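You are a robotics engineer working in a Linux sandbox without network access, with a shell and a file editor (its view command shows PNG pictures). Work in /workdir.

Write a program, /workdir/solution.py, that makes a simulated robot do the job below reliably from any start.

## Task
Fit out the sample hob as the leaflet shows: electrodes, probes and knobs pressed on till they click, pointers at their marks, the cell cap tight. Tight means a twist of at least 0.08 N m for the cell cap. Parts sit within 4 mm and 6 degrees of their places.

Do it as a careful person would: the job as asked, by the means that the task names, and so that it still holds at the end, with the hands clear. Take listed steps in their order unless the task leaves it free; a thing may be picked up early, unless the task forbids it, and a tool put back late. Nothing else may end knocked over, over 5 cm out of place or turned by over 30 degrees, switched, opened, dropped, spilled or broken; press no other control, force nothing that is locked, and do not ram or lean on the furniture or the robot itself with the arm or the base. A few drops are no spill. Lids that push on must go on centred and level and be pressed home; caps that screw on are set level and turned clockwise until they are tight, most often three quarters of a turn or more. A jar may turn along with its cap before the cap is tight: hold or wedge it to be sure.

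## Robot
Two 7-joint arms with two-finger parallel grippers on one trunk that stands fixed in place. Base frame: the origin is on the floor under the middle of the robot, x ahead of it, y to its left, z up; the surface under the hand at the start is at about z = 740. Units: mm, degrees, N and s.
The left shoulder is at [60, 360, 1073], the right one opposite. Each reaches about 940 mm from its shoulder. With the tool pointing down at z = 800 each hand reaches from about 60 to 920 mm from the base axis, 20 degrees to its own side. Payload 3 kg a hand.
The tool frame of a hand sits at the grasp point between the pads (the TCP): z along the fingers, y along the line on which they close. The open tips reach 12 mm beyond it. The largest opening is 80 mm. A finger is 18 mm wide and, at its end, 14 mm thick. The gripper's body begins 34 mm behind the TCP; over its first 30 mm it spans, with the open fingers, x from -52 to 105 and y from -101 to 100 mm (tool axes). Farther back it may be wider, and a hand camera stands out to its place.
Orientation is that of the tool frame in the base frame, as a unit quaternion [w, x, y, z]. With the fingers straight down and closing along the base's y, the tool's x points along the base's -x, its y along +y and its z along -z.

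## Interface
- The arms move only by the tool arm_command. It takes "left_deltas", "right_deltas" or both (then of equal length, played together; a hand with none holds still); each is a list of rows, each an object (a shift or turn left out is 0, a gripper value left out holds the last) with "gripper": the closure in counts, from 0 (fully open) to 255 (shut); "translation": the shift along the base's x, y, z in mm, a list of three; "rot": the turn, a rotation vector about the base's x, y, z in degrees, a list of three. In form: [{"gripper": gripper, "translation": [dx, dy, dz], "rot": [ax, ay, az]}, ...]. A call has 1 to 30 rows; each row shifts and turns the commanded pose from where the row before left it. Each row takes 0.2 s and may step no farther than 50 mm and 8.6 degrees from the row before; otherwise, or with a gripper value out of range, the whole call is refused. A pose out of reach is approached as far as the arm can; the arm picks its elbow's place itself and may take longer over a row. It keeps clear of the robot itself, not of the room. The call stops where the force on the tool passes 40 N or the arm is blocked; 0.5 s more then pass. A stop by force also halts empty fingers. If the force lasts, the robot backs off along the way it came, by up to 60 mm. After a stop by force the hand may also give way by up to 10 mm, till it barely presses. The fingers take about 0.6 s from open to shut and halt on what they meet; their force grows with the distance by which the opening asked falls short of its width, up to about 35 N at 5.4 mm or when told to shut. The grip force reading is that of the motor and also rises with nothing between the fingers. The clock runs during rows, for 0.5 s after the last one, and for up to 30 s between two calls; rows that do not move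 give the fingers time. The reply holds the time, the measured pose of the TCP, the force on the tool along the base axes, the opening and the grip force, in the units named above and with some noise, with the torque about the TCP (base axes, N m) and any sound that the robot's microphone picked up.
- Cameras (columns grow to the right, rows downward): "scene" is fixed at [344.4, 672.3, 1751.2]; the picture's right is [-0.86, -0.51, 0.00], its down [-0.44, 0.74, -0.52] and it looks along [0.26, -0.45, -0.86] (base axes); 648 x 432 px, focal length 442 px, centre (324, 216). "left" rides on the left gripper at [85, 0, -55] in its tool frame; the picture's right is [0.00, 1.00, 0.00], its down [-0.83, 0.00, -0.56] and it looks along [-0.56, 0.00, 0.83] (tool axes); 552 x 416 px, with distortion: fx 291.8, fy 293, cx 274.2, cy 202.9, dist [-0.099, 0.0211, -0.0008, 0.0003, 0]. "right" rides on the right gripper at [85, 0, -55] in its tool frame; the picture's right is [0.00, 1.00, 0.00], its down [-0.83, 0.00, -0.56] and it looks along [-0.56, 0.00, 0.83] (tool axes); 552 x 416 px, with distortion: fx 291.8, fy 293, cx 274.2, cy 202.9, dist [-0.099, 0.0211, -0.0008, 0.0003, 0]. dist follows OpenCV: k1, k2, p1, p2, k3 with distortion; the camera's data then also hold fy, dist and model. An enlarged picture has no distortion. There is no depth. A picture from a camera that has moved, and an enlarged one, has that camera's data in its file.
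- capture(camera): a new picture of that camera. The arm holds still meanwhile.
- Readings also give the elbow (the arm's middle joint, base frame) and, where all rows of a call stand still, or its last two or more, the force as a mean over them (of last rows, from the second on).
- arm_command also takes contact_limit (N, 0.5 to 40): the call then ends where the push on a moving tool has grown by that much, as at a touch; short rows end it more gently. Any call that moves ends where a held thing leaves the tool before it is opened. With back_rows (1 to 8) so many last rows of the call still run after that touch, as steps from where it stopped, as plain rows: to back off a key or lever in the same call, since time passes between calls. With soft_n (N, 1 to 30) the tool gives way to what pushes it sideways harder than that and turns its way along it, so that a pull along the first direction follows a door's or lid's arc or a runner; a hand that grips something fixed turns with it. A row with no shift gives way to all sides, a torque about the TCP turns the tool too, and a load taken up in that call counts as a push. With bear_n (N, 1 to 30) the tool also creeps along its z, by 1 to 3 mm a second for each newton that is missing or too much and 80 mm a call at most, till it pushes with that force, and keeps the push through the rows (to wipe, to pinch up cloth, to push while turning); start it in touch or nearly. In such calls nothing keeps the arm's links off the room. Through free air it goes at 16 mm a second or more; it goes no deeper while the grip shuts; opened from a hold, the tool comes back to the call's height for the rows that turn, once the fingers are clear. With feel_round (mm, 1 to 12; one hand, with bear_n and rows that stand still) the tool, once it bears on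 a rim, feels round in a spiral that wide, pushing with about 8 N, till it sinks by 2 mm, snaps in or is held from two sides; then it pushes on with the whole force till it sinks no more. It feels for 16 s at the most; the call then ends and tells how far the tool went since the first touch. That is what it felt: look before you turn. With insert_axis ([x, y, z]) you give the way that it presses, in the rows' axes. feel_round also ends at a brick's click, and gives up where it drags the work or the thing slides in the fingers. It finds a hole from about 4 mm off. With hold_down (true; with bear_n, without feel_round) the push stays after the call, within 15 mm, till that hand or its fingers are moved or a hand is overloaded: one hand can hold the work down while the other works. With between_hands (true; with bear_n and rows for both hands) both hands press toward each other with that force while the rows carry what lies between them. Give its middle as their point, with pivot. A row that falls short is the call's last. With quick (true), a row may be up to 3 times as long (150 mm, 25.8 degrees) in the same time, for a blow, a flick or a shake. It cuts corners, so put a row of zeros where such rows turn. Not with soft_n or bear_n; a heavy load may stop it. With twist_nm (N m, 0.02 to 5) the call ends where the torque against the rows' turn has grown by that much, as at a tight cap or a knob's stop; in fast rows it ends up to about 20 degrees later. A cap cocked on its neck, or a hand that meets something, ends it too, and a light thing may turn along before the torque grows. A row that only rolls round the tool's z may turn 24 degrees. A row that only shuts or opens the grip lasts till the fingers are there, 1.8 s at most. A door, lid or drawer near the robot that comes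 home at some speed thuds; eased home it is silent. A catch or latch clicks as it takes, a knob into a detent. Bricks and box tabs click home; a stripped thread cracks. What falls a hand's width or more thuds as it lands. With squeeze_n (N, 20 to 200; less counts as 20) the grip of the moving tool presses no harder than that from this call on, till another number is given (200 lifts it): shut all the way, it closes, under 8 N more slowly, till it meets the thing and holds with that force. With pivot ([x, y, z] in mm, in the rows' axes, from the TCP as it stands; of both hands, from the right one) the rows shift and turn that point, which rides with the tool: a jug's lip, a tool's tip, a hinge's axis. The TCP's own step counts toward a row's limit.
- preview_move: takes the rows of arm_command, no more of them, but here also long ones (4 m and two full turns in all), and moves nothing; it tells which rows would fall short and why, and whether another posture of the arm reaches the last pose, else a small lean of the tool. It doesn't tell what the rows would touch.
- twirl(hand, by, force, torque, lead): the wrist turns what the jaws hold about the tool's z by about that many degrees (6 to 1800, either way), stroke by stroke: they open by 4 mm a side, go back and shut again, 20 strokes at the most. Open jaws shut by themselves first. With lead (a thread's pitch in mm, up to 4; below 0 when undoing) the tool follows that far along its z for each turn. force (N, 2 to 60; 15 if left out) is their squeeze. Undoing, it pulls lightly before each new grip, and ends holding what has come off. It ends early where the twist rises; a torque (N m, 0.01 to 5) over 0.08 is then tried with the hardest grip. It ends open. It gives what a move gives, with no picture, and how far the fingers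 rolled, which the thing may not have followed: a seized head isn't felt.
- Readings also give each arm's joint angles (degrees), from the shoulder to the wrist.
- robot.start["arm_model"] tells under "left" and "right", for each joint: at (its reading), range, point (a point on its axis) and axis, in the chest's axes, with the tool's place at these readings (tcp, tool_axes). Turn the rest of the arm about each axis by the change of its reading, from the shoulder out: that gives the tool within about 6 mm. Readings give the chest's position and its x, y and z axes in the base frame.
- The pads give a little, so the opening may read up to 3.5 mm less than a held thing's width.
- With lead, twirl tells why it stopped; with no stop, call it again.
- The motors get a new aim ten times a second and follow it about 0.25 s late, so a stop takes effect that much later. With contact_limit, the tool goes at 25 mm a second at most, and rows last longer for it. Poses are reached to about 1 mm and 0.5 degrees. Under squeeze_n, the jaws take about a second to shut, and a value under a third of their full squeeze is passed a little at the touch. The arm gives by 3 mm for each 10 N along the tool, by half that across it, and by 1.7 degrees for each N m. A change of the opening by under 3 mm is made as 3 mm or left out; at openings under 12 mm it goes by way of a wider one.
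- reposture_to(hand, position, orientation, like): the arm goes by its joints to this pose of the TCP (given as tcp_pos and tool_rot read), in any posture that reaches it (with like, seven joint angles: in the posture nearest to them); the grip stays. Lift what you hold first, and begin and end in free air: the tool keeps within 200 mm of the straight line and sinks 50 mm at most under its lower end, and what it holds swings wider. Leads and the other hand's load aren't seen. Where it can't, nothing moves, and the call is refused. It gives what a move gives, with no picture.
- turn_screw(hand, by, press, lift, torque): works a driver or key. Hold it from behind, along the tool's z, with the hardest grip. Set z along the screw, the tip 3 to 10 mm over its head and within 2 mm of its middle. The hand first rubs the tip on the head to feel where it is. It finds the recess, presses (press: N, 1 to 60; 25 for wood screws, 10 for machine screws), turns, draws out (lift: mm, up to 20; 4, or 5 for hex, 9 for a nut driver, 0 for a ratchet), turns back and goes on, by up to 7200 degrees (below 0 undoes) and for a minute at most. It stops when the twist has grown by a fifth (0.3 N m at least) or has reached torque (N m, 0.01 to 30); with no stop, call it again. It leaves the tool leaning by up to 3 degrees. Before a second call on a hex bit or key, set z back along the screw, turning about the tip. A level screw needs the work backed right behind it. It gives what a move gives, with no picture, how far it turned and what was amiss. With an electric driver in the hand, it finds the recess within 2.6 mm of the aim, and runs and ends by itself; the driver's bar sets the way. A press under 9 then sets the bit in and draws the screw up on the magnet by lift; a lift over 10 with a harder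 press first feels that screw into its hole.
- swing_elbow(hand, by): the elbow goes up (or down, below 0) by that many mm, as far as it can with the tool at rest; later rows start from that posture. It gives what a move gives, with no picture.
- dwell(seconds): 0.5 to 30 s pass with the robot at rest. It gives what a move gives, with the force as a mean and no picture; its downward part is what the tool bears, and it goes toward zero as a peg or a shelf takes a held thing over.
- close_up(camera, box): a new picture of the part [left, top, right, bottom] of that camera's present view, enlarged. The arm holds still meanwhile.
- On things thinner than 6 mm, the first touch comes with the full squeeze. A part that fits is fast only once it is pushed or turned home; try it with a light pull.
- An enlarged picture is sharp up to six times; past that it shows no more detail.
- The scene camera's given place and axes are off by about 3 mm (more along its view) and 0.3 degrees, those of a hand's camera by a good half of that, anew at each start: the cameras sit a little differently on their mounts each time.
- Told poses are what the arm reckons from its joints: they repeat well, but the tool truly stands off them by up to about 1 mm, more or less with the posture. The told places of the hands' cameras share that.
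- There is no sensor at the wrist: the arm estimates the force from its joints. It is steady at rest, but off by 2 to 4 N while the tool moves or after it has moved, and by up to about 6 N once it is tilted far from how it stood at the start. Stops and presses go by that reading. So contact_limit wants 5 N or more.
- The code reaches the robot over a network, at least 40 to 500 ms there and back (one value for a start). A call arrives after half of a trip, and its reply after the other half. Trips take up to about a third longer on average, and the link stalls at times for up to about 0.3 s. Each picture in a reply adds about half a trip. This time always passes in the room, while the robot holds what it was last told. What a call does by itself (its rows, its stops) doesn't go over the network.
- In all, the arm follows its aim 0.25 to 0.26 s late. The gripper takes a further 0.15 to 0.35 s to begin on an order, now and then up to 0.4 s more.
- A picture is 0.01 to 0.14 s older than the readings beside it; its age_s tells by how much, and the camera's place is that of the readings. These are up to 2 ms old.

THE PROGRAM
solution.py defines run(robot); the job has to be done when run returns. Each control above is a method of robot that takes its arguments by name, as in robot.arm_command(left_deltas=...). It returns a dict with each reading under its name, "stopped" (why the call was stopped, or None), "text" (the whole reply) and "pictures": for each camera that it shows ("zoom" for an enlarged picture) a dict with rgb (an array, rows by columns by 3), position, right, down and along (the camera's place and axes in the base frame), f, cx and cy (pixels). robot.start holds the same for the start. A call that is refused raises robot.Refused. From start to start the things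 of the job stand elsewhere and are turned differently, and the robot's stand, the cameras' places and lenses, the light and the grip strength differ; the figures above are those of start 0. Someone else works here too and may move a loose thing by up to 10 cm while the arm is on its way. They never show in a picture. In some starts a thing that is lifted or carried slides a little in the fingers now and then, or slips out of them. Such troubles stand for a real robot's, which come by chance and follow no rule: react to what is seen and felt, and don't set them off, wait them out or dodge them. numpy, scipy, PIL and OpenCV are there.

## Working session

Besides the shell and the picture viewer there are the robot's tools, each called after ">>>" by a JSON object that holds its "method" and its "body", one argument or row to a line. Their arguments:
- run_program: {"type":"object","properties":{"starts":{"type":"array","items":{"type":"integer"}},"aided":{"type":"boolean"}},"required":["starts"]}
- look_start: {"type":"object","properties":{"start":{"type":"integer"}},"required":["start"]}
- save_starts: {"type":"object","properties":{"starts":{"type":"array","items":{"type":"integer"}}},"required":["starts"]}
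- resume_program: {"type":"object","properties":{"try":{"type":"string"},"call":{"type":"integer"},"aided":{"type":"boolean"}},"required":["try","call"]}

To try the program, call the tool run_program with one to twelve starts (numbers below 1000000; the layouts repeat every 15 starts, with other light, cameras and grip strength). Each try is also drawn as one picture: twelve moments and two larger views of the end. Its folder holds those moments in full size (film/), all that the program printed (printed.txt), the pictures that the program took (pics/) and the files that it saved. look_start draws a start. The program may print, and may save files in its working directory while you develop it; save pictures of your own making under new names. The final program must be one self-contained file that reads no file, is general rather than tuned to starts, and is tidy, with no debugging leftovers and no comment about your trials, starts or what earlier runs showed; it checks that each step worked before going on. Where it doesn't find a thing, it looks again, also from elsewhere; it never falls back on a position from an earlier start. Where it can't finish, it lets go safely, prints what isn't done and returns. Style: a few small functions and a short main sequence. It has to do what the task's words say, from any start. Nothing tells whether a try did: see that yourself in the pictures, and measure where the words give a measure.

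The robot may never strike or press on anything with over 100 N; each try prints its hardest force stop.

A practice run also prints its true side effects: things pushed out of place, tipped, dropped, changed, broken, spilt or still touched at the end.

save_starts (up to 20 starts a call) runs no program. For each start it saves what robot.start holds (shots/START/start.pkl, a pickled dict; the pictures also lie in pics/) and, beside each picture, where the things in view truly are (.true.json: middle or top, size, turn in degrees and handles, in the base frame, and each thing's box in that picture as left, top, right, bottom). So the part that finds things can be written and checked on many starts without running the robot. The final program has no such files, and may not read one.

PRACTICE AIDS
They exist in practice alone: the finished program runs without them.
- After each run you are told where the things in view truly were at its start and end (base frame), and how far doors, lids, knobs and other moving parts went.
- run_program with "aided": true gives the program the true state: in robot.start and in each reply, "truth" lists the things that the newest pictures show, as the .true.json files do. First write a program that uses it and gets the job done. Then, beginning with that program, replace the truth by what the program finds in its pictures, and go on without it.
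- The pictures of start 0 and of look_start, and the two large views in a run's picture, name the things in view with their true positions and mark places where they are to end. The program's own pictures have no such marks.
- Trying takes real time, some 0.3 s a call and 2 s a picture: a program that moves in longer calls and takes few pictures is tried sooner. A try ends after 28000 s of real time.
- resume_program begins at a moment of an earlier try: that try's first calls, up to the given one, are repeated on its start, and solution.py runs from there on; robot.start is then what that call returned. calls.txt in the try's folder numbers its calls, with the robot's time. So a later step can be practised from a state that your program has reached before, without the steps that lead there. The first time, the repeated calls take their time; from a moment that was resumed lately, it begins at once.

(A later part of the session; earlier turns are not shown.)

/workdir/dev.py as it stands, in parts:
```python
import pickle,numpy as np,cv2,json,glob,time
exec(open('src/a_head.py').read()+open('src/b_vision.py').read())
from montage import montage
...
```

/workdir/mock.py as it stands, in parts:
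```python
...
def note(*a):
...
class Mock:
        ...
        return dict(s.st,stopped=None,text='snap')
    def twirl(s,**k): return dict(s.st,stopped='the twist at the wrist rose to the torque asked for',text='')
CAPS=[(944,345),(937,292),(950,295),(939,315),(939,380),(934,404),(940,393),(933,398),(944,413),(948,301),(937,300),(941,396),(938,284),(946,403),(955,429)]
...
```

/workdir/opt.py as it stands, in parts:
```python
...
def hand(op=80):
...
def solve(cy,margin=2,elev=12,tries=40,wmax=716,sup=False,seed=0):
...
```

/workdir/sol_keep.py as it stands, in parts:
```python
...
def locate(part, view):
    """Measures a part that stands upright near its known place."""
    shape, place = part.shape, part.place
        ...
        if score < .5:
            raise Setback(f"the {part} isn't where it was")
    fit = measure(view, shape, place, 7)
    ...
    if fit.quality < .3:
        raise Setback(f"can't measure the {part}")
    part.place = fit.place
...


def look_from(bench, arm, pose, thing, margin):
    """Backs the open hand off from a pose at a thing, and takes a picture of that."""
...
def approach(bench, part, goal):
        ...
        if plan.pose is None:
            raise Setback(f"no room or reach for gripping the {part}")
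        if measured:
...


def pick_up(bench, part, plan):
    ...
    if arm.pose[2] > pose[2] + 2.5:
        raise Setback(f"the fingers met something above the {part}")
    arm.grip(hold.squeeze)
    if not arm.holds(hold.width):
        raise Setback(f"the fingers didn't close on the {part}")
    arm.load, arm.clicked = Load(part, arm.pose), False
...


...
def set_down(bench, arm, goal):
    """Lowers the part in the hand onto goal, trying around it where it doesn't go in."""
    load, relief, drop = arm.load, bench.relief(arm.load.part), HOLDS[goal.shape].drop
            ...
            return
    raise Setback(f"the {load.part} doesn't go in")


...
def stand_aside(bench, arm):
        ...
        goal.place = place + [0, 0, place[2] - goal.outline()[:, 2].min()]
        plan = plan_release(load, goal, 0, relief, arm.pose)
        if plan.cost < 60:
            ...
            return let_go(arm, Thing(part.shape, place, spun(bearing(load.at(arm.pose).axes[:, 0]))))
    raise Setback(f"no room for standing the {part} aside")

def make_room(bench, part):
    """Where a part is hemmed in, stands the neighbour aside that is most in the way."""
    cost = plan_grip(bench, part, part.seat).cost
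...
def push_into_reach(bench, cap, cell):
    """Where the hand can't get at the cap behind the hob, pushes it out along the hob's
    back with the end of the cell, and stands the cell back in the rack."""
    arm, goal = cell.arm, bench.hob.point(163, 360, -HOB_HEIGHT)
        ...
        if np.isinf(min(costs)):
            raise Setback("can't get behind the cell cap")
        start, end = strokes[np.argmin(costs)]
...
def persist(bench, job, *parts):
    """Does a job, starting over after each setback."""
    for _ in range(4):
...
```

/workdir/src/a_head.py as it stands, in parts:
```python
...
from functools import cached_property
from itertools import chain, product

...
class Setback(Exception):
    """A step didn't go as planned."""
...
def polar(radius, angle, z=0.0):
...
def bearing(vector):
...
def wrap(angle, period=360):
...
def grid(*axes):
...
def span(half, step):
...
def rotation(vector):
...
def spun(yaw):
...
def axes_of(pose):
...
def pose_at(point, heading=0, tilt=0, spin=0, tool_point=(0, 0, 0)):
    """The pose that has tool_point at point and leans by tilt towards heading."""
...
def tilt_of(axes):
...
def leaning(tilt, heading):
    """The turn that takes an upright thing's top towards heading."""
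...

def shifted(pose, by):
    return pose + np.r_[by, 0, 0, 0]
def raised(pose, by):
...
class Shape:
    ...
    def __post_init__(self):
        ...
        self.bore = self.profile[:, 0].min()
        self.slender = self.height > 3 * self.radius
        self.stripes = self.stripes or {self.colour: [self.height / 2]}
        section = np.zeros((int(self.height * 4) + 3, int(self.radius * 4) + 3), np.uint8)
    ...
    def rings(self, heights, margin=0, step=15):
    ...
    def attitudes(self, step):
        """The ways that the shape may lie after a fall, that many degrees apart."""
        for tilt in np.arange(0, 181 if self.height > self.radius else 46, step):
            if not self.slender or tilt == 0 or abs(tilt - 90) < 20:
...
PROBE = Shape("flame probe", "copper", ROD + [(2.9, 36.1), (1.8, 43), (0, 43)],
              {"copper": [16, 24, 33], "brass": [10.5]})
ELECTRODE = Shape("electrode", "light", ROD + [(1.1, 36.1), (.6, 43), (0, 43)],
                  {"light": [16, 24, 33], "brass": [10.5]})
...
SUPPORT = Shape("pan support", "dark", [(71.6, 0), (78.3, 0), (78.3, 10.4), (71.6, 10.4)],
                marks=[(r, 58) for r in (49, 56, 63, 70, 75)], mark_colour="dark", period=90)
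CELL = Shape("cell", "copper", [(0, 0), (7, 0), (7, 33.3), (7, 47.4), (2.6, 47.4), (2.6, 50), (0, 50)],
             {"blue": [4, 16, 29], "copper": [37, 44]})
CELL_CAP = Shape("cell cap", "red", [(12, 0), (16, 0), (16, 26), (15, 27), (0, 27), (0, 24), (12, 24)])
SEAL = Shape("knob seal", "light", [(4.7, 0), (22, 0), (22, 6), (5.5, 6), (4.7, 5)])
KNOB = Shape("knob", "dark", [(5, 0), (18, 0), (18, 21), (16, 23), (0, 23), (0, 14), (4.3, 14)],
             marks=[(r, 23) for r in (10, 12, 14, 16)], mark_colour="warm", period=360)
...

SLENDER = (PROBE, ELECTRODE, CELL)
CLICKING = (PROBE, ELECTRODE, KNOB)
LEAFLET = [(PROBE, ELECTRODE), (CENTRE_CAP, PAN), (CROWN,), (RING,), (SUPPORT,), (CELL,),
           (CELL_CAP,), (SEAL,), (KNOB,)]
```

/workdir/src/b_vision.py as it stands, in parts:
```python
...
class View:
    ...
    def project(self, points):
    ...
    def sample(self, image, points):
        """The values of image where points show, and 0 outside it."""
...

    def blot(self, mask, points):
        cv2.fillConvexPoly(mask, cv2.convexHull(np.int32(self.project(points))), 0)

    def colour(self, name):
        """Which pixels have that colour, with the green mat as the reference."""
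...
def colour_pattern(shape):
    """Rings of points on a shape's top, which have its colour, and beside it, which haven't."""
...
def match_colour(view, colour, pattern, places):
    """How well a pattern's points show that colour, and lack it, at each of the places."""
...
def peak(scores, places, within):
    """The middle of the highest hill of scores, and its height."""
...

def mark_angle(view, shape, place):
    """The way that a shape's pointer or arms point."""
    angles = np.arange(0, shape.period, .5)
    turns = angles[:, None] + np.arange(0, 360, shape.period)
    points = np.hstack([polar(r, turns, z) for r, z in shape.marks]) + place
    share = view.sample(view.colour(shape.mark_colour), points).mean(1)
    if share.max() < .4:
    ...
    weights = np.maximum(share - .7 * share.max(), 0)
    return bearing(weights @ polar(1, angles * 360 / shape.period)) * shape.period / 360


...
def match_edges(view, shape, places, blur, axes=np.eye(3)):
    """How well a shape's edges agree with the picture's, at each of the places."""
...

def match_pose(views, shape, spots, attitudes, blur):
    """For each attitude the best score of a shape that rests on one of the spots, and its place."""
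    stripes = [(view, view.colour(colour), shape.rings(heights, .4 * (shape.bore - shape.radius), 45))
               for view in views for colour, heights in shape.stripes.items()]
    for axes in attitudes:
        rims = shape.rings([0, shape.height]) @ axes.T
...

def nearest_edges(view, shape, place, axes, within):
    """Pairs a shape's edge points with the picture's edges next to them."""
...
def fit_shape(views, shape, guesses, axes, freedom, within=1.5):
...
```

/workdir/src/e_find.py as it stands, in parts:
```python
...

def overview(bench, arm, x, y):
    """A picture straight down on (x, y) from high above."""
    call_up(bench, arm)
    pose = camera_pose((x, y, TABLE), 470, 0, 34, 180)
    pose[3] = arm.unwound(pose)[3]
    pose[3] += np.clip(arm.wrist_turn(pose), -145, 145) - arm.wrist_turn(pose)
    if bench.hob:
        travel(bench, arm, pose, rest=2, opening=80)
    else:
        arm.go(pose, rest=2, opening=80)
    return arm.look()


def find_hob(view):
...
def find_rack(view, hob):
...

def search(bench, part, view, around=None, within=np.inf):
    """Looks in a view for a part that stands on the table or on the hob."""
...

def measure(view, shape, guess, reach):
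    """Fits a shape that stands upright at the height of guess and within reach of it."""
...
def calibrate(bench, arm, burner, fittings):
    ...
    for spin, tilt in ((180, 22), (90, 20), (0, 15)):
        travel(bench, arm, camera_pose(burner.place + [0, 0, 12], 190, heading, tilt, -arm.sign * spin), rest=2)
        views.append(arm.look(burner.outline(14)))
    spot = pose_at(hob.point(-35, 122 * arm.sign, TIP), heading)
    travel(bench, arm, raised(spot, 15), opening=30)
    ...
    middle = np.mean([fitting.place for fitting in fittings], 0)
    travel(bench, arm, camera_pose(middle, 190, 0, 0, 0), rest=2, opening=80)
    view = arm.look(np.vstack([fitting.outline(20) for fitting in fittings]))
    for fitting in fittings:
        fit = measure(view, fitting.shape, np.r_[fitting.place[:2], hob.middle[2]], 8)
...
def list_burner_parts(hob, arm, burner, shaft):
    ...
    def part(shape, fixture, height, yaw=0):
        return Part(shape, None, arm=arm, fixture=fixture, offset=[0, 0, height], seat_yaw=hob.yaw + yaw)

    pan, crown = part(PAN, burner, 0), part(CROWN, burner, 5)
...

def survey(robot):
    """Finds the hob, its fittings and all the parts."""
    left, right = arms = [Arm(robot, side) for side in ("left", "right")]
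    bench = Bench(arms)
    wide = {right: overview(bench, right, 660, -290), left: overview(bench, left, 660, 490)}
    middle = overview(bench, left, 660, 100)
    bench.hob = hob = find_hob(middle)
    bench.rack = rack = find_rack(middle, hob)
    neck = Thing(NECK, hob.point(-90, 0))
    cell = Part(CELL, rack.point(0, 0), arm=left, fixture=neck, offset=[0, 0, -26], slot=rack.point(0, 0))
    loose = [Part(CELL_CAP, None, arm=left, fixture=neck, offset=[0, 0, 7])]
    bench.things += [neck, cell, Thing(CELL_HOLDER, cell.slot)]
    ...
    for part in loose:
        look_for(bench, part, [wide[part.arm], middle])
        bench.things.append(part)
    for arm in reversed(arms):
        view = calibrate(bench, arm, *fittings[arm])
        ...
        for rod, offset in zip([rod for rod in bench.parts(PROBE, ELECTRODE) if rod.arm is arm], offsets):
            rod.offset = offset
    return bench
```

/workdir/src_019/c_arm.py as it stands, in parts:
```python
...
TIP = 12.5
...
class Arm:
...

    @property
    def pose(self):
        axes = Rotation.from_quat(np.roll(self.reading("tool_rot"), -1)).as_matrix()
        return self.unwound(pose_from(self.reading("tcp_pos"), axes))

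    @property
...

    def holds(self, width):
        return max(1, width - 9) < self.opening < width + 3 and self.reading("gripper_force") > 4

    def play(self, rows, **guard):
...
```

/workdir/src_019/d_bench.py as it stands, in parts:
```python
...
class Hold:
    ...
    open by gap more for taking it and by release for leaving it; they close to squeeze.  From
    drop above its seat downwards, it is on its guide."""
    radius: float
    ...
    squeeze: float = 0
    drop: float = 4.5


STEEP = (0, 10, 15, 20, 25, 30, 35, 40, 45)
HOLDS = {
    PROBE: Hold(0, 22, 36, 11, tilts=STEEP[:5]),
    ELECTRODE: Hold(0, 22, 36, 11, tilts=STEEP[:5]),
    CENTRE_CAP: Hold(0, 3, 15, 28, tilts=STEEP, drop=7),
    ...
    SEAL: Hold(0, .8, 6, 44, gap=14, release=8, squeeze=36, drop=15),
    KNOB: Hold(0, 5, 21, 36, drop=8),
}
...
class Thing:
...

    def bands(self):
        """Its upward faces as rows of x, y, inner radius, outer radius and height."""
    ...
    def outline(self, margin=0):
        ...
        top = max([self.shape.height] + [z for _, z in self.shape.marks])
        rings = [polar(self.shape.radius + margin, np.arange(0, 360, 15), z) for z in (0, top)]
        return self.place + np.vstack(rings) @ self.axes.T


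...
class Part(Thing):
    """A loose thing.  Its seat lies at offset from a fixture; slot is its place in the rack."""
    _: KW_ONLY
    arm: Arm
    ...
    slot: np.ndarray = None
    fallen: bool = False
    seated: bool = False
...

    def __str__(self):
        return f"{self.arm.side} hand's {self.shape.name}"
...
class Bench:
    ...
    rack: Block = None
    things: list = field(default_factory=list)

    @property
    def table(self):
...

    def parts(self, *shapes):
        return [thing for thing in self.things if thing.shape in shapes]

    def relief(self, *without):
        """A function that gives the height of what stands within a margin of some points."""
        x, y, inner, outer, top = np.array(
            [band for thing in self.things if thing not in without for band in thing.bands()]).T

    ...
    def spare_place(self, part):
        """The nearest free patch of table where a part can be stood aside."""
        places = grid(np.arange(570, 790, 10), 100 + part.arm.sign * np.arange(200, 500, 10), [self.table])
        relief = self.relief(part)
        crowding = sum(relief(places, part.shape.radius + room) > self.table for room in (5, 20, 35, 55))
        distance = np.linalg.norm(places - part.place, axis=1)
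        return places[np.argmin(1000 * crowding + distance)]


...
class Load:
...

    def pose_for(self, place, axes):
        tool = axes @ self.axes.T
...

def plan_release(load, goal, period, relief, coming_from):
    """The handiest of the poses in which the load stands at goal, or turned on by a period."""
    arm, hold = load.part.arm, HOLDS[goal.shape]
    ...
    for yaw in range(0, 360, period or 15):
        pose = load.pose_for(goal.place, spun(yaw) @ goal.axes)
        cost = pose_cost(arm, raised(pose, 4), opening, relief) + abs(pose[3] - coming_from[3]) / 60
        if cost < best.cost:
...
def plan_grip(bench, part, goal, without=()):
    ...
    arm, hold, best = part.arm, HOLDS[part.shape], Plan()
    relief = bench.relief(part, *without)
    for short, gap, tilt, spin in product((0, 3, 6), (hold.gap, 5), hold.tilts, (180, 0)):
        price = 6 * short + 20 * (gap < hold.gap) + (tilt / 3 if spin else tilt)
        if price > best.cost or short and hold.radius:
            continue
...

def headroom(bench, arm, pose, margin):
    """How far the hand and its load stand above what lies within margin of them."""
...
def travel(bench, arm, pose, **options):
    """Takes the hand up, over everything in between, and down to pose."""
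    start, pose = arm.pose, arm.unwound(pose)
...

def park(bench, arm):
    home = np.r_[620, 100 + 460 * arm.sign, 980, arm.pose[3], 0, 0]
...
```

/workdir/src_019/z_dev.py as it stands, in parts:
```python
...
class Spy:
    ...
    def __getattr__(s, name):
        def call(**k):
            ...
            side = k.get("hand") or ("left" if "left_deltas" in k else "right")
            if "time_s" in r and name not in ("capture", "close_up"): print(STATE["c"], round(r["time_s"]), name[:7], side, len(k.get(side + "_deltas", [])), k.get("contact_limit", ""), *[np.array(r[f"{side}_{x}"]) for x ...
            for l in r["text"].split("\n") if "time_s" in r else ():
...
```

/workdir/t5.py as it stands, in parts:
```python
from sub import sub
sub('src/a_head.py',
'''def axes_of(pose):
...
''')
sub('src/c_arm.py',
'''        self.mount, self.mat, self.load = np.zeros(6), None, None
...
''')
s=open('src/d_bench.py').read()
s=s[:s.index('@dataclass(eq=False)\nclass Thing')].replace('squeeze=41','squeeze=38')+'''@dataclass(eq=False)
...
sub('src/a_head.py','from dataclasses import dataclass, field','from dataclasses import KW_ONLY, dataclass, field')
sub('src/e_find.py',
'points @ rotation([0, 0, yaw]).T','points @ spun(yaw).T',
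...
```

View /workdir/m.png

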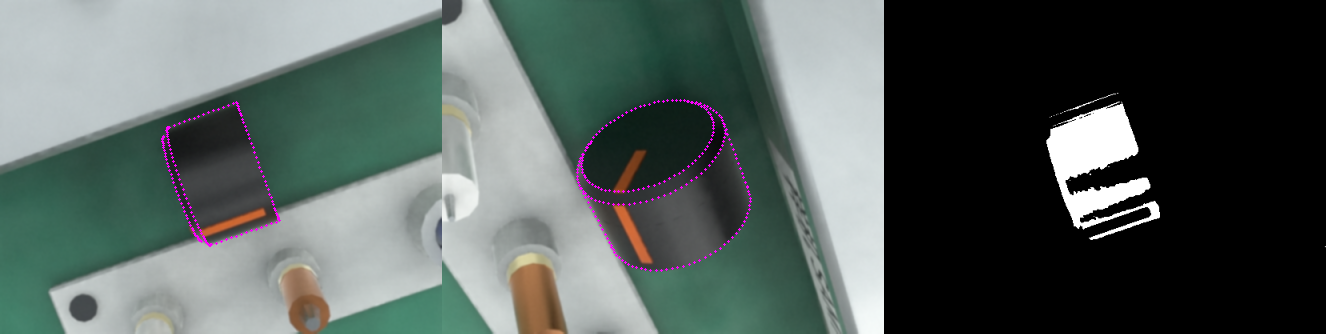

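```bash
cd /workdir && python - <<'E'
from sub import sub
import re
sub('src/a_head.py','''SLENDER = (PROBE, ELECTRODE, CELL)
CLICKING = (PROBE, ELECTRODE, KNOB)
''','''''','''        self.slender = self.height > 3 * self.radius
''','''        self.tall, self.slender = self.height > self.radius, self.height > 3 * self.radius
''','181 if self.height > self.radius else 46','181 if self.tall else 46',
'''def shifted(pose, by):''','''def angle_between(a, b):
    return np.degrees(np.arctan2(np.linalg.norm(np.cross(a, b)), a @ b))


def shifted(pose, by):''')
sub('src/b_vision.py','''    def blot(self, mask, points):
        cv2.fillConvexPoly(mask, cv2.convexHull(np.int32(self.project(points))), 0)
''','''    def blot(self, mask, points, value=0):
        cv2.fillConvexPoly(mask, cv2.convexHull(np.int32(self.project(points))), value)
''','''def mark_angle(view, shape, place):
    """The way that a shape's pointer or arms point."""
''','''def marked_axes(view, shape, place, axes=np.eye(3)):
    """A shape's axes, turned the way that its pointer or arms point."""
    if not shape.marks:
        return axes
''','''for r, z in shape.marks]) + place
''','''for r, z in shape.marks]) @ axes.T + place
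''','''    return bearing(weights @ polar(1, angles * 360 / shape.period)) * shape.period / 360
''','''    return axes @ spun(bearing(weights @ polar(1, angles * 360 / shape.period)) * shape.period / 360)
''')
sub('src/c_arm.py','''    def holds(self, width):
        return max(1, width - 9) < self.opening < width + 3 and self.reading("gripper_force") > 4
''','''    def holds(self, width=None):
        """Whether the pads press on something, and on something of that width if it is given."""
        fits = width is None or width - 9 < self.opening < width + 3
        return fits and self.opening > 1 and self.reading("gripper_force") > 4
''')
sub('src/d_bench.py','''    drop above its seat downwards, it is on its guide."""''','''    drop above its seat downwards, it is on its guide.  A push of click makes it snap in."""''',
'''    drop: float = 4.5
''','''    drop: float = 4.5
    click: float = 0
''','''    PROBE: Hold(0, 22, 36, 11, tilts=STEEP[:5]),
    ELECTRODE: Hold(0, 22, 36, 11, tilts=STEEP[:5]),''','''    PROBE: Hold(0, 22, 36, 11, tilts=STEEP[:5], drop=12, click=18),
    ELECTRODE: Hold(0, 22, 36, 11, tilts=STEEP[:5], drop=6, click=20),''','Hold(0, 5, 21, 36, drop=8)','Hold(0, 5, 21, 36, drop=8, click=28)',
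'''    def bands(self):''','''    @property
    def middle(self):
        return self.place + self.axes[:, 2] * self.shape.height / 2

    def bands(self):''',
'''        rings = [polar(self.shape.radius + margin, np.arange(0, 360, 15), z) for z in (0, top)]
        return self.place + np.vstack(rings) @ self.axes.T
''','''        return self.place + self.shape.rings([0, top], margin) @ self.axes.T
''','''    """A loose thing.  Its seat lies at offset from a fixture; slot is its place in the rack."""''',
'''    """A loose thing.  Its seat lies at offset from a fixture; slot is its place in the rack.
    It is lost as long as it isn't known to stand upright at its place."""''','    fallen: bool = False','    lost: bool = False',
'''    def __str__(self):''','''    def sits(self):
        """Whether it stands level in its seat, and turned the right way."""
        seat, period = self.seat, self.shape.period
        turn = wrap(bearing(self.axes[:, 0]) - self.seat_yaw, period) if period else 0
        x, y, z = self.place - seat.place
        return np.hypot(x, y) < 3.5 and abs(z) < 2.5 and tilt_of(self.axes) < 4 and abs(turn) < 4

    def __str__(self):''',
'''    def parts(self, *shapes):
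        return [thing for thing in self.things if thing.shape in shapes]
''','''    def parts(self, *shapes):
        return [thing for thing in self.things if thing.shape in (shapes or HOLDS)]

    def floor(self, points):
        """The spots on the table or on the hob under some points."""
        return np.c_[points[:, :2], self.table + HOB_HEIGHT * self.hob.covers(points, 0)]
''','''        """The nearest free patch of table where a part can be stood aside."""
        places = grid(np.arange(570, 790, 10), 100 + part.arm.sign * np.arange(200, 500, 10), [self.table])
        relief = self.relief(part)
        crowding = sum(relief(places, part.shape.radius + room) > self.table for room in (5, 20, 35, 55))
        distance = np.linalg.norm(places - part.place, axis=1)
        return places[np.argmin(1000 * crowding + distance)]
''','''        """A free patch nearby, on the table or on the hob, where a part can be stood aside."""
        sign, relief = part.arm.sign, self.relief(part)
        places = grid(np.arange(590, 790, 10), 100 + sign * np.arange(240, 500, 10), [self.table])
        if part.shape.tall:
            places = np.vstack([places, self.hob.point(-10, 0), self.hob.point(-75, 165 * sign)])
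        crowding = sum(relief(places, part.shape.radius + room) > places[:, 2] for room in (5, 20, 35, 55, 80))
        return places[np.argmin(300 * crowding + np.linalg.norm(places - part.place, axis=1))]
''','''    def pose_for(self, place, axes):''','''    def square_up(self):
        """Notes that the pads have drawn the part's axis into their middle plane."""
        up, along = self.axes[:, 2], -self.place @ self.axes[:, 2]
        turn = Rotation.align_vectors(up * [1, 0, 1], up)[0].as_matrix()
        self.place, self.axes = (self.place + along * (up - turn @ up)) * [1, 0, 1], turn @ self.axes

    def pose_for(self, place, axes):''',
'''def headroom(bench''','''def plan_rescue(bench, part):
    """The grasp across a fallen part from which the hand can turn it farthest towards upright."""
    arm, relief, best = part.arm, bench.relief(part), Plan()
    up = part.axes[:, 2]
    point = part.place + .6 * part.shape.height * up
    for heading, tilt, spin, depth in product(range(0, 360, 10), range(0, 50, 5), (180, 0), (9, 6, 4)):
        pose = arm.unwound(pose_at(point, heading, tilt, spin, (0, 0, TIP - depth)))
        camera_side, across, along = axes_of(pose).T
        short_of_upright = angle_between(-along, up) - (50 if camera_side @ up > 0 else 25)
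        cost = max(0, short_of_upright) + 1.5 * abs(angle_between(across, up) - 90) + 3 * (9 - depth) + tilt / 9
        if cost < best.cost:
            opening = 2 * abs((part.outline() - point) @ across).max() + 9
            plan = Plan(cost + pose_cost(arm, pose, opening, relief) / 2, pose, opening)
            best = min(best, plan, key=lambda plan: plan.cost)
    return best


def headroom(bench''',
'''    relief = bench.relief(part, *without)
    for short''','''    relief = bench.relief(part, *without)
    if tilt_of(part.axes) > 55:
        return best
    for short''',
'''def park(bench, arm):''','''def look_from(bench, arm, pose, points=None):
    """Takes the open hand to a pose, or higher where that is tight, and takes a picture."""
    if bench.hob:
        travel(bench, arm, raised(pose, max(0, 20 - headroom(bench, arm, pose, 18))), rest=2, opening=80)
    else:
        arm.go(pose, rest=2, opening=80)
    return arm.look(points)


def park(bench, arm):''')
s=open('src/e_find.py').read()
a=s.index('def search(');b=s.index('def measure(')
s=s[:a]+'''def search(bench, part, view):
    """Looks in an overview for a part that stands upright on the table."""
    shape = part.shape
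    places = grid(np.arange(500, 1000, 4), np.arange(-620, 820, 4), [bench.table])
    places = places[np.linalg.norm((places - view.eye)[:, :2], axis=1) < 420]
    places = places[~bench.hob.covers(places, .6 * shape.radius)]
    for twin in bench.parts(shape):
        places = places[np.linalg.norm(places - twin.place, axis=1) > shape.radius]
    place, score = peak(match_colour(view, shape.colour, colour_pattern(shape), places), places, 12)
    if score > (.6 if shape is SUPPORT else .77):
        part.place, part.axes, part.lost = place, spun(part.seat_yaw), False
        with suppress(Setback):
            part.axes = marked_axes(view, shape, place)


def sightings(bench, part):
    """Places where a lost part may lie: where it was, then what overviews from all round suggest."""
    shape, arm, tried = part.shape, part.arm, [part.middle]
    yield tried[0]
    nearest = np.clip(part.place[:2] - [30, 0], (600, -330), (790, 530))
    for x, y in [nearest, *product((620, 790), 100 + arm.sign * np.array([180, 420, -60]))]:
        view, found = overview(bench, arm, x, y, 380), []
        for thing in bench.things:
            if thing is not part:
                view.blot(view.clear, thing.outline(1), .3)
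        tint = view.colour(list(shape.stripes)[-1])
        for corner in grid(np.arange(max(520, x - 210), x + 210, 60), np.arange(y - 270, y + 270, 60)):
            spots = bench.floor(corner + grid(np.arange(0, 60, 3), np.arange(0, 60, 3)))
            if shape.bore > 10 or view.sample(tint, spots).any():
                found.append(best_of(match_pose([view], shape, spots, 22.5, 2), 1)[0])
        for _, *pose in best_of(found, 4):
            middle = Thing(shape, *pose).middle
            if np.linalg.norm((tried - middle)[:, :2], axis=1).min() > 10:
                tried.append(middle)
                yield middle


def examine(bench, part, middle):
    """Looks at a place from two sides, and fits the part there in whatever way it may lie."""
    shape, arm, views = part.shape, part.arm, []
    spot, reach = bench.floor(middle[None])[0], max(shape.radius, shape.height / 2) + 28
    points = spot + [0, 0, 15] + reach * np.vstack([np.eye(3)[:2], -np.eye(3)[:2]])
    for spin, tilt in ((180, 25), (90, 15)):
        heading = bearing(spot - arm.shoulder)
        pose = camera_pose(points.mean(0), 170 + reach, heading, tilt, -arm.sign * spin)
        while arm.stretch(pose) > FULL_STRETCH:
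            pose = shifted(pose, polar(-10, heading))
        views.append(look_from(bench, arm, pose, points))
    spots = spot + grid(span(12.5, 2.5), span(12.5, 2.5), np.arange(0, 37, 4))
    guesses = sorted(match_pose(views, shape, spots, 15, 1.5), key=lambda guess: tilt_of(guess[2]))
    fits = [fit_shape(views, shape, [place] * 2, axes, (3, 3, 3, 8, .01), 3)
            for _, alike in groupby(guesses, lambda guess: round(tilt_of(guess[2])))
            for _, place, axes in best_of(alike, 3)]
    return max(fits, key=lambda fit: fit.quality), views[0]


def track_down(bench, part):
    """Finds a lost part, and how it lies."""
    shape = part.shape
    alike = [other for other in bench.parts() if other is not part and abs(other.shape.radius - shape.radius) < 3]
    for middle in sightings(bench, part):
        fit, view = examine(bench, part, middle)
        note("EXAM", part, middle, fit.place, tilt_of(fit.axes), fit.quality)
        if fit.quality > .45 and all(np.linalg.norm(fit.place - other.place) > 8 for other in alike):
            break
    else:
        raise Setback(f"can't find the {part}")
    part.place, part.axes = fit.place, fit.axes
    rest = bench.floor(fit.place[None])[0]
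    if part.slot is not None and np.linalg.norm(part.slot - fit.place) < 7:
        rest = part.slot
    part.lost = tilt_of(fit.axes) > 5 or rest is not part.slot and abs(rest[2] - fit.place[2]) > 3
    if not part.lost:
        part.place, part.axes = rest, np.eye(3)
    if tilt_of(part.axes) < 55:
        part.axes = marked_axes(view, shape, part.place, part.axes)


'''+s[b:]
open('src/e_find.py','w').write(s)
sub('src/a_head.py','from itertools import chain, product','from itertools import groupby, product')
sub('src/b_vision.py','''def match_pose(views, shape, spots, attitudes, blur):
    """For each attitude the best score of a shape that rests on one of the spots, and its place."""''','''def match_pose(views, shape, spots, step, blur):
    """For each way that a shape may lie on one of the spots, its best score, place and axes."""''','for axes in attitudes:','for axes in shape.attitudes(step):',
'''def nearest_edges(''','''def best_of(guesses, count):
    return sorted(guesses, key=lambda guess: -guess[0])[:count]


def nearest_edges(''')
sub('src/e_find.py','''def overview(bench, arm, x, y):''','''def overview(bench, arm, x, y, height=470):''','(x, y, TABLE), 470,','(x, y, TABLE), height,',
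'''    if bench.hob:
        travel(bench, arm, pose, rest=2, opening=80)
    else:
        arm.go(pose, rest=2, opening=80)
    return arm.look()
''','''    return look_from(bench, arm, pose)
''','''        travel(bench, arm, camera_pose(burner.place + [0, 0, 12], 190, heading, tilt, -arm.sign * spin), rest=2)
        views.append(arm.look(burner.outline(14)))
''','''        pose = camera_pose(burner.place + [0, 0, 12], 190, heading, tilt, -arm.sign * spin)
        views.append(look_from(bench, arm, pose, burner.outline(14)))
''','''    travel(bench, arm, camera_pose(middle, 190, 0, 0, 0), rest=2, opening=80)
    view = arm.look(np.vstack([fitting.outline(20) for fitting in fittings]))
''','''    points = np.vstack([fitting.outline(20) for fitting in fittings])
    view = look_from(bench, arm, camera_pose(middle, 190, 0, 0, 0), points)
''','''        return Part(shape, None, arm=arm, fixture=fixture, offset=[0, 0, height], seat_yaw=hob.yaw + yaw)
''','''        return Part(shape, hob.point(-60, 380 * arm.sign), arm=arm, fixture=fixture,
                    offset=[0, 0, height], seat_yaw=hob.yaw + yaw, lost=True)
''','''def survey(robot):
    """Finds the hob, its fittings and all the parts."""
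    left, right = arms = [Arm(robot, side) for side in ("left", "right")]
    bench = Bench(arms)
    wide = {right: overview(bench, right, 660, -290), left: overview(bench, left, 660, 490)}
    middle = overview(bench, left, 660, 100)
''','''def survey(bench):
    """Finds the hob, its fittings and all the parts."""
    left, right = arms = bench.arms
    x = 660 + (0, 40, -40)[bench.setbacks % 3]
    bench.hob, bench.things = None, []
    wide = {right: overview(bench, right, x, -290), left: overview(bench, left, x, 490)}
    middle = overview(bench, left, x, 100)
''','''    bench.hob = hob = find_hob(middle)
    bench.rack = rack = find_rack(middle, hob)
''','''    hob = find_hob(middle)
    rack = find_rack(middle, hob)
    bench.hob, bench.rack = hob, rack
''','''Part(CELL_CAP, None, arm=left, fixture=neck, offset=[0, 0, 7])''','''Part(CELL_CAP, hob.point(160, 240), arm=left, fixture=neck, offset=[0, 0, 7], lost=True)''',
'''        look_for(bench, part, [wide[part.arm], middle])
        bench.things.append(part)
''','''        for view in (wide[part.arm], middle):
            if part.lost:
                search(bench, part, view)
        bench.things.append(part)
''','''            rod.offset = offset
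    return bench
''','''            rod.offset = offset
    for part in loose:
        if part.lost:
            track_down(bench, part)
''')
sub('src/d_bench.py','''    things: list = field(default_factory=list)
''','''    things: list = field(default_factory=list)
    setbacks: int = 0
''')
E
cat > src/f_job.py <<'E'


# ------------------------------------------------------------------ handling a part

def locate(part, view):
    """Measures a part that stands upright near its known place."""
    shape, place, part.lost = part.shape, part.place, True
    if not shape.slender:
        places = place + grid(span(20, 2), span(20, 2), [0])
        place, score = peak(match_colour(view, shape.colour, colour_pattern(shape), places), places, 10)
        if score < .5:
            raise Setback(f"the {part} isn't where it was")
    fit = measure(view, shape, place, 7)
    note("LOC", part, fit.place - part.place, fit.quality)
    if fit.quality < .35:
        raise Setback(f"can't measure the {part}")
    if part.slot is not None and np.linalg.norm(fit.place - part.slot) < 10:
        part.slot = fit.place
    part.place, part.axes, part.lost = fit.place, marked_axes(view, shape, fit.place), False


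def backed_off(pose):
    return shifted(pose, -75 * axes_of(pose)[:, 2])


def approach(bench, part, goal):
    """Takes the open hand to a part and measures it.  Returns the plan for gripping it."""
    call_up(bench, part.arm)
    if part.lost:
        track_down(bench, part)
    plan = plan_grip(bench, part, goal)
    for _ in range(3):
        if part.lost or plan.pose is None:
            break
        before = part.place
        locate(part, look_from(bench, part.arm, backed_off(plan.pose), part.outline(16)))
        plan = plan_grip(bench, part, goal)
        if np.linalg.norm(part.place - before) < 10:
            break
    return plan


def pick_up(bench, part, plan):
    arm, hold, pose = part.arm, HOLDS[part.shape], plan.pose
    if pose is None:
        raise Setback(f"no room or reach for gripping the {part}")
    note("PLAN", part, part.place, plan.cost, pose, plan.opening)
    lift = part.outline()[:, 2].max() + 8 - arm.points(pose, plan.opening)[:, 2].min()
    travel(bench, arm, raised(pose, max(0, lift)), opening=plan.opening)
    arm.lower(pose, step=10)
    upright, part.lost = tilt_of(part.axes) < 55, True
    if arm.pose[2] > pose[2] + 2.5:
        raise Setback(f"the fingers met something above the {part}")
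    arm.grip(hold.squeeze)
    if not arm.holds(hold.width if upright else None):
        raise Setback(f"the fingers didn't close on the {part}")
    arm.load, arm.clicked = Load(part, arm.pose), False
    if not hold.radius and arm.holds(hold.width):
        arm.load.square_up()
    if upright:
        measure_load(arm)
    arm.rise(20, 10)


def fetch(bench, part, goal):
    """Picks a part up for taking it to goal.  One that has fallen over is first stood up."""
    for _ in range(5):
        plan = approach(bench, part, goal)
        if plan.pose is not None or not part.shape.tall:
            return pick_up(bench, part, plan)
        pick_up(bench, part, plan_rescue(bench, part))
        stand_aside(bench, part.arm)
    raise Setback(f"can't stand the {part} up")


def measure_load(arm):
    """Measures how the part has slid and swung between the pads; slender ones go by touch."""
    pose, held = arm.pose, arm.load.at(arm.pose)
    shape, tool = held.shape, axes_of(pose)
    if shape.slender:
        return
    view, soft = arm.look(held.outline(12)), shape is SEAL
    squash = tool @ np.diag([1.018, .955, 1] if soft else [1, 1, 1]) @ tool.T
    pads, slides, guesses = pose[:3] + 8 * tool[:, 2], grid(span(8, 1), [0], span(8, 1)) @ tool.T, []
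    for swing in span(24, 2 if shape.radius > 40 else 4):
        turn = rotation(swing * tool[:, 1])
        places, axes = pads + turn @ (held.place - pads) + slides, squash @ turn @ held.axes
        scores = match_edges(view, shape, places, .7, axes)
        scores *= 1 - np.hypot(np.linalg.norm(slides, axis=1) / 50, swing / 150)
        guesses.append((scores.max(), places[scores.argmax()], axes))
    _, place, axes = best_of(guesses, 1)[0]
    fit = fit_shape([view], shape, [place], axes, (1.5, 1.5, 1.5, 2, .02 if soft else .01), 2)
    fit.axes = Rotation.from_matrix(np.linalg.solve(squash, fit.axes)).as_matrix()
    # Blur and squash make a thing look a little bigger, and so nearer, than it is.
    sight = (view.eye - fit.place) / np.linalg.norm(view.eye - fit.place)
    fit.place -= sight * np.clip((fit.place - held.place) @ sight, *((-3, 3) if soft else (0, 1)))
    note("HELD", arm.load.part, (fit.place - held.place) @ tool, Rotation.from_matrix(fit.axes @ held.axes.T).as_rotvec(True) @ tool, fit.quality, "open", arm.opening, arm.reading("gripper_force"))
    if fit.quality > .45:
        arm.load.set(fit, pose)


def lower_into(arm, pose, entry):
    """Lowers the load to pose, slowly past the mouth of its seat.  Returns whether it went in."""
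    shape, hold = arm.load.part.shape, HOLDS[arm.load.part.shape]
    arm.go(raised(pose, entry + 6), step=10)
    arm.lower(raised(pose, entry + 2), raised(pose, entry - 6), raised(pose, -min(2, hold.low - 1)),
              step=(2, 1.5, 3))
    note("DOWN", arm.load.part, arm.pose[2] - pose[2], "entry", entry, arm.pose - pose, arm.reading("wrist_force"))
    if shape.slender and arm.pose[2] > pose[2] + hold.drop:
        arm.feel_in()
        note("FELT", arm.pose - pose, arm.reading("wrist_force"), (arm.reply["stopped"] or "")[-70:-45])
    return arm.clicked or arm.pose[2] < pose[2] + hold.drop


def set_down(bench, arm, goal):
    """Lowers the part in the hand onto goal, trying around it where it doesn't go in."""
    load, relief = arm.load, bench.relief(arm.load.part)
    for offset in [np.zeros(3)] * 2 + list(polar(1.3, np.array([0, 180, 90, 270]))):
        plan = plan_release(load, goal, goal.shape.period, relief, arm.pose)
        if plan.pose is None:
            break
        entry, axes = max(10, -headroom(bench, arm, plan.pose, 1)), load.at(plan.pose).axes
        travel(bench, arm, raised(plan.pose, entry + 14), rest=2)
        measure_load(arm)
        pose = load.pose_for(goal.place + axes_of(plan.pose) @ offset * [1, 1, 0], axes)
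        if pose_cost(arm, raised(pose, 4), plan.opening, relief) < np.inf and lower_into(arm, pose, entry):
            return
    raise Setback(f"the {load.part} doesn't go in")


def press_home(arm):
    """Presses straight down on the part in the hand till it clicks."""
    part = arm.load.part
    for extra in (0, 3, 6):
        with suppress(Setback):
            arm.go(raised(arm.pose, -30), step=1, contact_limit=HOLDS[part.shape].click + extra)
        note("PRESS", arm.pose, arm.reading("wrist_force"), arm.clicked)
        if arm.clicked:
            return
        if not arm.holds():
            break
        if part.shape.slender:
            arm.feel_in()
    raise Setback(f"the {part} doesn't click")


def let_go(arm, goal):
    part, hold = arm.load.part, HOLDS[goal.shape]
    opening = max(arm.opening, hold.width) + hold.release
    arm.load, part.place, part.axes, part.lost = None, goal.place, goal.axes, tilt_of(goal.axes) > 12
    with suppress(Setback):
        arm.grip(opening)
    if arm.opening < opening - 2:
        arm.rise(1, 1)
        arm.grip(opening)
    arm.rise(30)


def check_seat(bench, part):
    """Looks whether a part sits in its seat; where that is in doubt, from two more sides."""
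    shape, seat, arm = part.shape, part.seat, part.arm
    view = look_from(bench, arm, backed_off(raised(arm.pose, -30)), seat.outline(10))
    level = measure(view, shape, seat.place, 3)
    fit = fit_shape([view], shape, [level.place], np.eye(3), (2, 2, 2, 2, .01))
    note("SEAT", part, level.place - seat.place, level.quality, fit.place - seat.place, tilt_of(fit.axes), fit.quality, 0)
    with suppress(Setback):
        part.place, part.axes = fit.place, marked_axes(view, shape, fit.place, fit.axes)
        if fit.quality > .48 and part.sits():
            part.place, part.axes = level.place, seat.axes
            return
    part.place, part.axes, part.lost = seat.place, seat.axes, True
    track_down(bench, part)
    if not part.sits():
        raise Setback(f"the {part} doesn't sit right")


def stand_aside(bench, arm):
    """Puts the part in the hand back in its slot, or on a free patch: a slender one as flat
    as the hand can lay it, another as upright."""
    load, part = arm.load, arm.load.part
    if part.slot is not None:
        with suppress(Setback):
            set_down(bench, arm, Thing(part.shape, part.slot))
            return let_go(arm, Thing(part.shape, part.slot))
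    place, relief, axes = bench.spare_place(part), bench.relief(part), load.at(arm.pose).axes
    for tilt in range(90, -1, -5) if part.shape.slender else range(0, 181, 5):
        goal = Thing(part.shape, place, leaning(tilt - tilt_of(axes), bearing(axes[:, 2])) @ axes)
        goal.place = 2 * place - [*goal.middle[:2], goal.outline()[:, 2].min()]
        plan = plan_release(load, goal, 0, relief, arm.pose, place)
        if plan.cost < 70:
            note("ASIDE", part, place, tilt_of(axes), "->", tilt, plan.cost, plan.pose)
            goal = load.at(plan.pose)
            travel(bench, arm, raised(plan.pose, 20))
            arm.lower(raised(plan.pose, -2), step=3)
            return let_go(arm, goal)
    raise Setback(f"no room for standing the {part} aside")


def free_hand(bench, arm):
    """After a setback, stands the part in the hand aside, or notes where it fell, and lifts the hand."""
    with suppress(Setback):
        arm.play([{}] * 3)
    with suppress(Setback):
        if arm.load and arm.holds():
            arm.rise(15)
            return stand_aside(bench, arm)
    with suppress(Setback):
        if arm.load and arm.holds():
            arm.lower(raised(arm.pose, bench.table - arm.load.at(arm.pose).place[2]), step=5)
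    if arm.load:
        part, held, arm.load = arm.load.part, arm.load.at(arm.pose), None
        part.place, part.axes, part.lost = bench.floor(held.place[None])[0], np.eye(3), True
        note("FELL", part, held.place)
    with suppress(Setback):
        arm.grip(min(80, arm.opening + 12))
    with suppress(Setback):
        arm.rise(45 * (arm.pose[2] < 950))


# ------------------------------------------------------------------ the job

def make_room(bench, part):
    """Where a part is hemmed in, stands the neighbour aside that is most in the way."""
    cost = 0 if part.lost else plan_grip(bench, part, part.seat).cost
    near = [other for other in bench.parts() if other is not part and other.slot is None and
            not other.seated and np.linalg.norm(other.place - part.place) < 70 + other.shape.radius]
    if cost > 40 and near:
        costs = [plan_grip(bench, part, part.seat, [other]).cost for other in near]
        note("ROOM", part, cost, [str(other) for other in near], costs)
        if min(costs) < cost - 20:
            other = near[np.argmin(costs)]
            fetch(bench, other, other)
            stand_aside(bench, other.arm)


def fit_part(bench, part):
    make_room(bench, part)
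    fetch(bench, part, part.seat)
    set_down(bench, part.arm, part.seat)
    if HOLDS[part.shape].click:
        press_home(part.arm)
    let_go(part.arm, part.seat)
    if part.shape not in (PROBE, ELECTRODE):
        check_seat(bench, part)
    part.seated = part.shape is not CELL_CAP


def push_strokes(bench, cap, cell, way, length):
    """The two ends of the handiest stroke in which the foot of the held cell pushes the cap."""
    arm, relief = cell.arm, bench.relief(cap, cell)
    strokes = [[pose_at(cap.place + way * along + [2, 0, z], heading, tilt, 180, arm.load.place)
                for along in (-28, length - 23)]
               for z, heading, tilt in product((8, 11), (10, 0, -10), range(12, 40, 2))]
    costs = [sum(pose_cost(arm, pose, 14, relief) for pose in stroke) for stroke in strokes]
    note("PUSH", cap.place, min(costs), strokes[np.argmin(costs)][0])
    if np.isinf(min(costs)):
        raise Setback("can't get behind the cell cap")
    return strokes[np.argmin(costs)]


def push_into_reach(bench, cap, cell):
    """Where the hand can't get at the cap behind the hob, pushes it out along the hob's
    back with the foot of the cell, and stands the cell back in the rack."""
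    arm, goal = cell.arm, bench.hob.point(163, 360, -HOB_HEIGHT)

    def awkward():
        x, y, _ = (cap.place - goal) @ spun(bench.hob.yaw)
        return x > -50 and y < -12

    if cap.lost:
        track_down(bench, cap)
    if not awkward():
        return
    fetch(bench, cell, Thing(CELL, cell.slot))
    travel(bench, arm, pose_at(cap.place + [0, -20, 75], 0, 28, 180, arm.load.place), rest=2)
    for _ in range(12):
        locate(cap, arm.look(cap.outline(20)))
        if not awkward():
            break
        way = (goal - cap.place) * [1, 1, 0]
        way, length = way / np.linalg.norm(way), min(32, np.linalg.norm(way))
        start, end = push_strokes(bench, cap, cell, way, length)
        if arm.pose[2] > start[2] + 20:
            travel(bench, arm, raised(start, 35))
            arm.go(start, step=10, contact_limit=10)
        else:
            arm.go(start, step=10, rest=1)
        arm.go(end, shifted(end, -6 * way), step=6, rest=2)
        cap.place = cap.place + way * length
    arm.rise(60)
    stand_aside(bench, arm)


def screw_on(bench, cap):
    """Turns the cap, which sits on its neck, till it is tight and has sunk by its thread."""
    arm, pose = cap.arm, pose_at(cap.place + [0, 0, 14 + TIP])
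    travel(bench, arm, raised(pose, 25), opening=48)
    arm.lower(pose, step=10)
    arm.grip(0)
    arm.reply = arm.robot.twirl(hand=arm.side, by=1440, force=20, torque=.15, lead=2)
    note("TWIRL", arm.pose, arm.reply["stopped"])
    if "torque asked" not in (arm.reply["stopped"] or ""):
        raise Setback("the cell cap isn't tight yet")
    arm.rise(30)
    cap.offset = [0, 0, 2.5]
    check_seat(bench, cap)
    cap.seated = True


def persist(bench, job, *parts):
    """Does a job, starting over after each setback."""
    for tries_left in reversed(range(5)):
        try:
            return job(bench, *parts)
        except (Setback, bench.arms[0].robot.Refused) as trouble:
            print(f"Setback: {trouble}.")
            note("SETBACK", *parts, trouble)
            bench.setbacks += 1
            for arm in bench.arms:
                free_hand(bench, arm)
            if not tries_left:
                raise Setback(trouble) from None


def run(robot):
    bench = Bench([Arm(robot, "left"), Arm(robot, "right")])
    with suppress(Setback):
        persist(bench, survey)
        persist(bench, push_into_reach, *bench.parts(CELL_CAP), *bench.parts(CELL))
        for shapes in LEAFLET:
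            for part in sorted(bench.parts(*shapes), key=lambda part: (part.arm.pose[2] > 970, part.arm.side)):
                persist(bench, fit_part, part)
                if part.shape is CELL_CAP:
                    persist(bench, screw_on, part)
    for arm in bench.arms:
        with suppress(Setback):
            park(bench, arm)
    undone = [str(part) for part in bench.parts() if not part.seated] if bench.hob else ["everything"]
    print("Not done: " + ", ".join(undone) + "." if undone else "The hob is fitted out.")
E
python - <<'E'
from sub import sub
sub('src/d_bench.py','''def plan_release(load, goal, period, relief, coming_from):
    """The handiest of the poses in which the load stands at goal, or turned on by a period."""''','''def plan_release(load, goal, period, relief, coming_from):
    """The handiest of the poses in which the load stands at goal, or turned on by a period."""''',
'''        pose = load.pose_for(goal.place, spun(yaw) @ goal.axes)
''','''        pose = load.pose_for(goal.middle + spun(yaw) @ (goal.place - goal.middle), spun(yaw) @ goal.axes)
''')
sub('src/f_job.py','plan_release(load, goal, 0, relief, arm.pose, place)','plan_release(load, goal, 0, relief, arm.pose)')
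E
cat mock.py | head -70
```

```text
import pickle,json,sys,time,glob
src=''.join(open(f).read() for f in sorted(glob.glob('src/[a-f]_*.py')))
exec(src)
np.set_printoptions(precision=0,suppress=True,linewidth=200)
VERB=len(sys.argv)>1
def note(*a):
    if a[0] in('PLAN',): OUT.append(f"{a[1].shape.name.split()[-1]}{a[1].arm.side[0]} c{a[3]:.0f} t{np.hypot(*a[4][4:]):.0f} y{wrap(a[4][3]):.0f}")
    elif a[0] in ('SETBACK','CAP','ROOM','AWKWARD'): OUT.append(' '.join(str(round(x) if isinstance(x,float) and np.isfinite(x) else x) for x in a))
class Mock:
    def __init__(s,start):
        s.Refused=KeyError;s.start=start;s.st={k:v for k,v in start.items() if k!='pictures'};s.t=0;s.calls=0;s.width=0
        s.st['left_gripper_force']=s.st['right_gripper_force']=30
    def arm_command(s,**k):
        side='left' if 'left_deltas' in k else 'right';s.calls+=1;s.t+=.7
        for r in k[side+'_deltas']:
            t=np.array(r.get('translation',[0,0,0]));w=np.array(r.get('rot',[0,0,0]))
            assert np.linalg.norm(t)<=50 and np.linalg.norm(w)<=8.6,(t,w)
            s.t+=max(.2,np.linalg.norm(t)/25 if 'contact_limit' in k else 0)+(1 if len(r)==1 else 0)
            s.st[side+'_tcp_pos']=np.array(s.st[side+'_tcp_pos'])+t
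            R=Rotation.from_rotvec(w,degrees=True)*Rotation.from_quat(np.roll(s.st[side+'_tool_rot'],-1));s.st[side+'_tool_rot']=np.roll(R.as_quat(),1)
            if 'gripper' in r: s.st[side+'_opening']=max(s.width,80*(1-r['gripper']/255))
        return dict(s.st,stopped=None,text='snap')
    def twirl(s,**k): return dict(s.st,stopped='the twist at the wrist rose to the torque asked for',text='')
CAPS=[(944,345),(937,292),(950,295),(939,315),(939,380),(934,404),(940,393),(933,398),(944,413),(948,301),(937,300),(941,396),(938,284),(946,403),(955,429)]
NAMES={'centre cap':CENTRE_CAP,'drip pan':PAN,'burner crown':CROWN,'flame ring':RING,'pan support':SUPPORT,'knob seal':SEAL,'pointer knob':KNOB}
def survey(robot):
    left,right=arms=[Arm(robot,s) for s in('left','right')]
    b=Bench(arms,Block(np.array([775,100,798.]),0,(125,215)),Block(np.array([588,100,744.]),0,(20,125)))
    hob=b.hob;neck=Thing(NECK,hob.point(-90,0));c=np.array([588,100,744.])
    b.things+=[neck,Part(CELL,c,arm=left,fixture=neck,offset=[0,0,-26],slot=c),Part(CELL_CAP,np.r_[CAPS[S],740.],arm=left,fixture=neck,offset=[0,0,7])]
    b.things+=[Thing(HOLDER,b.rack.point(0,y)) for y in (-95,-50,0,50,95)]
    T=json.load(open(f'shots/{S}/pics/000_scene.true.json'))['things']+[dict(name='pointer knob',centre=[600,-135,0],yaw=-80)]
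    for arm in arms:
        burner=Thing(BURNER,hob.point(35,122*arm.sign));shaft=Thing(SHAFT,hob.point(-90,75*arm.sign));b.things+=[burner,shaft]
        for sh,y,x in ((PROBE,50,-21.5),(ELECTRODE,95,21.5)):
            p=np.array([588,100+y*arm.sign,746.]);b.things.append(Part(sh,p,arm=arm,fixture=burner,offset=[x,0,2],slot=p))
        for part in list_burner_parts(hob,arm,burner,shaft):
            t=[t for t in T if NAMES.get(t['name']) is part.shape and (t['centre'][1]-100)*arm.sign>0][0]
            part.place=np.r_[t['centre'][:2],740.];part.axes=spun(t['yaw']+90+part.seat_yaw);b.things.append(part)
        park(b,arm)
    return b
Arm.look=lambda s,p=None:None
def locate(*a): pass
def measure_load(*a): return 1
def check_seat(*a): pass
_pu=pick_up
def pick_up(bench,part,plan):
    R.width=HOLDS[part.shape].width;_pu(bench,part,plan);R.width=0
def one(s):
    global S,OUT,R
    S=s;OUT=[];R=Mock(pickle.load(open(f'shots/{S}/start.pkl','rb')));t=time.time()
    run(R)
    print(S,f'robot {R.t:.0f}s calls {R.calls} cpu {time.time()-t:.0f}s',' | '.join(o for o in OUT if VERB or o.startswith(('SET','ROOM','AWK')) or o[0].islower() and int(o.split()[1][1:])>22),flush=True)
from multiprocessing import Pool
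with Pool(4) as p: p.map(one,list(map(int,sys.argv[1:])) if VERB else range(15),1)
```

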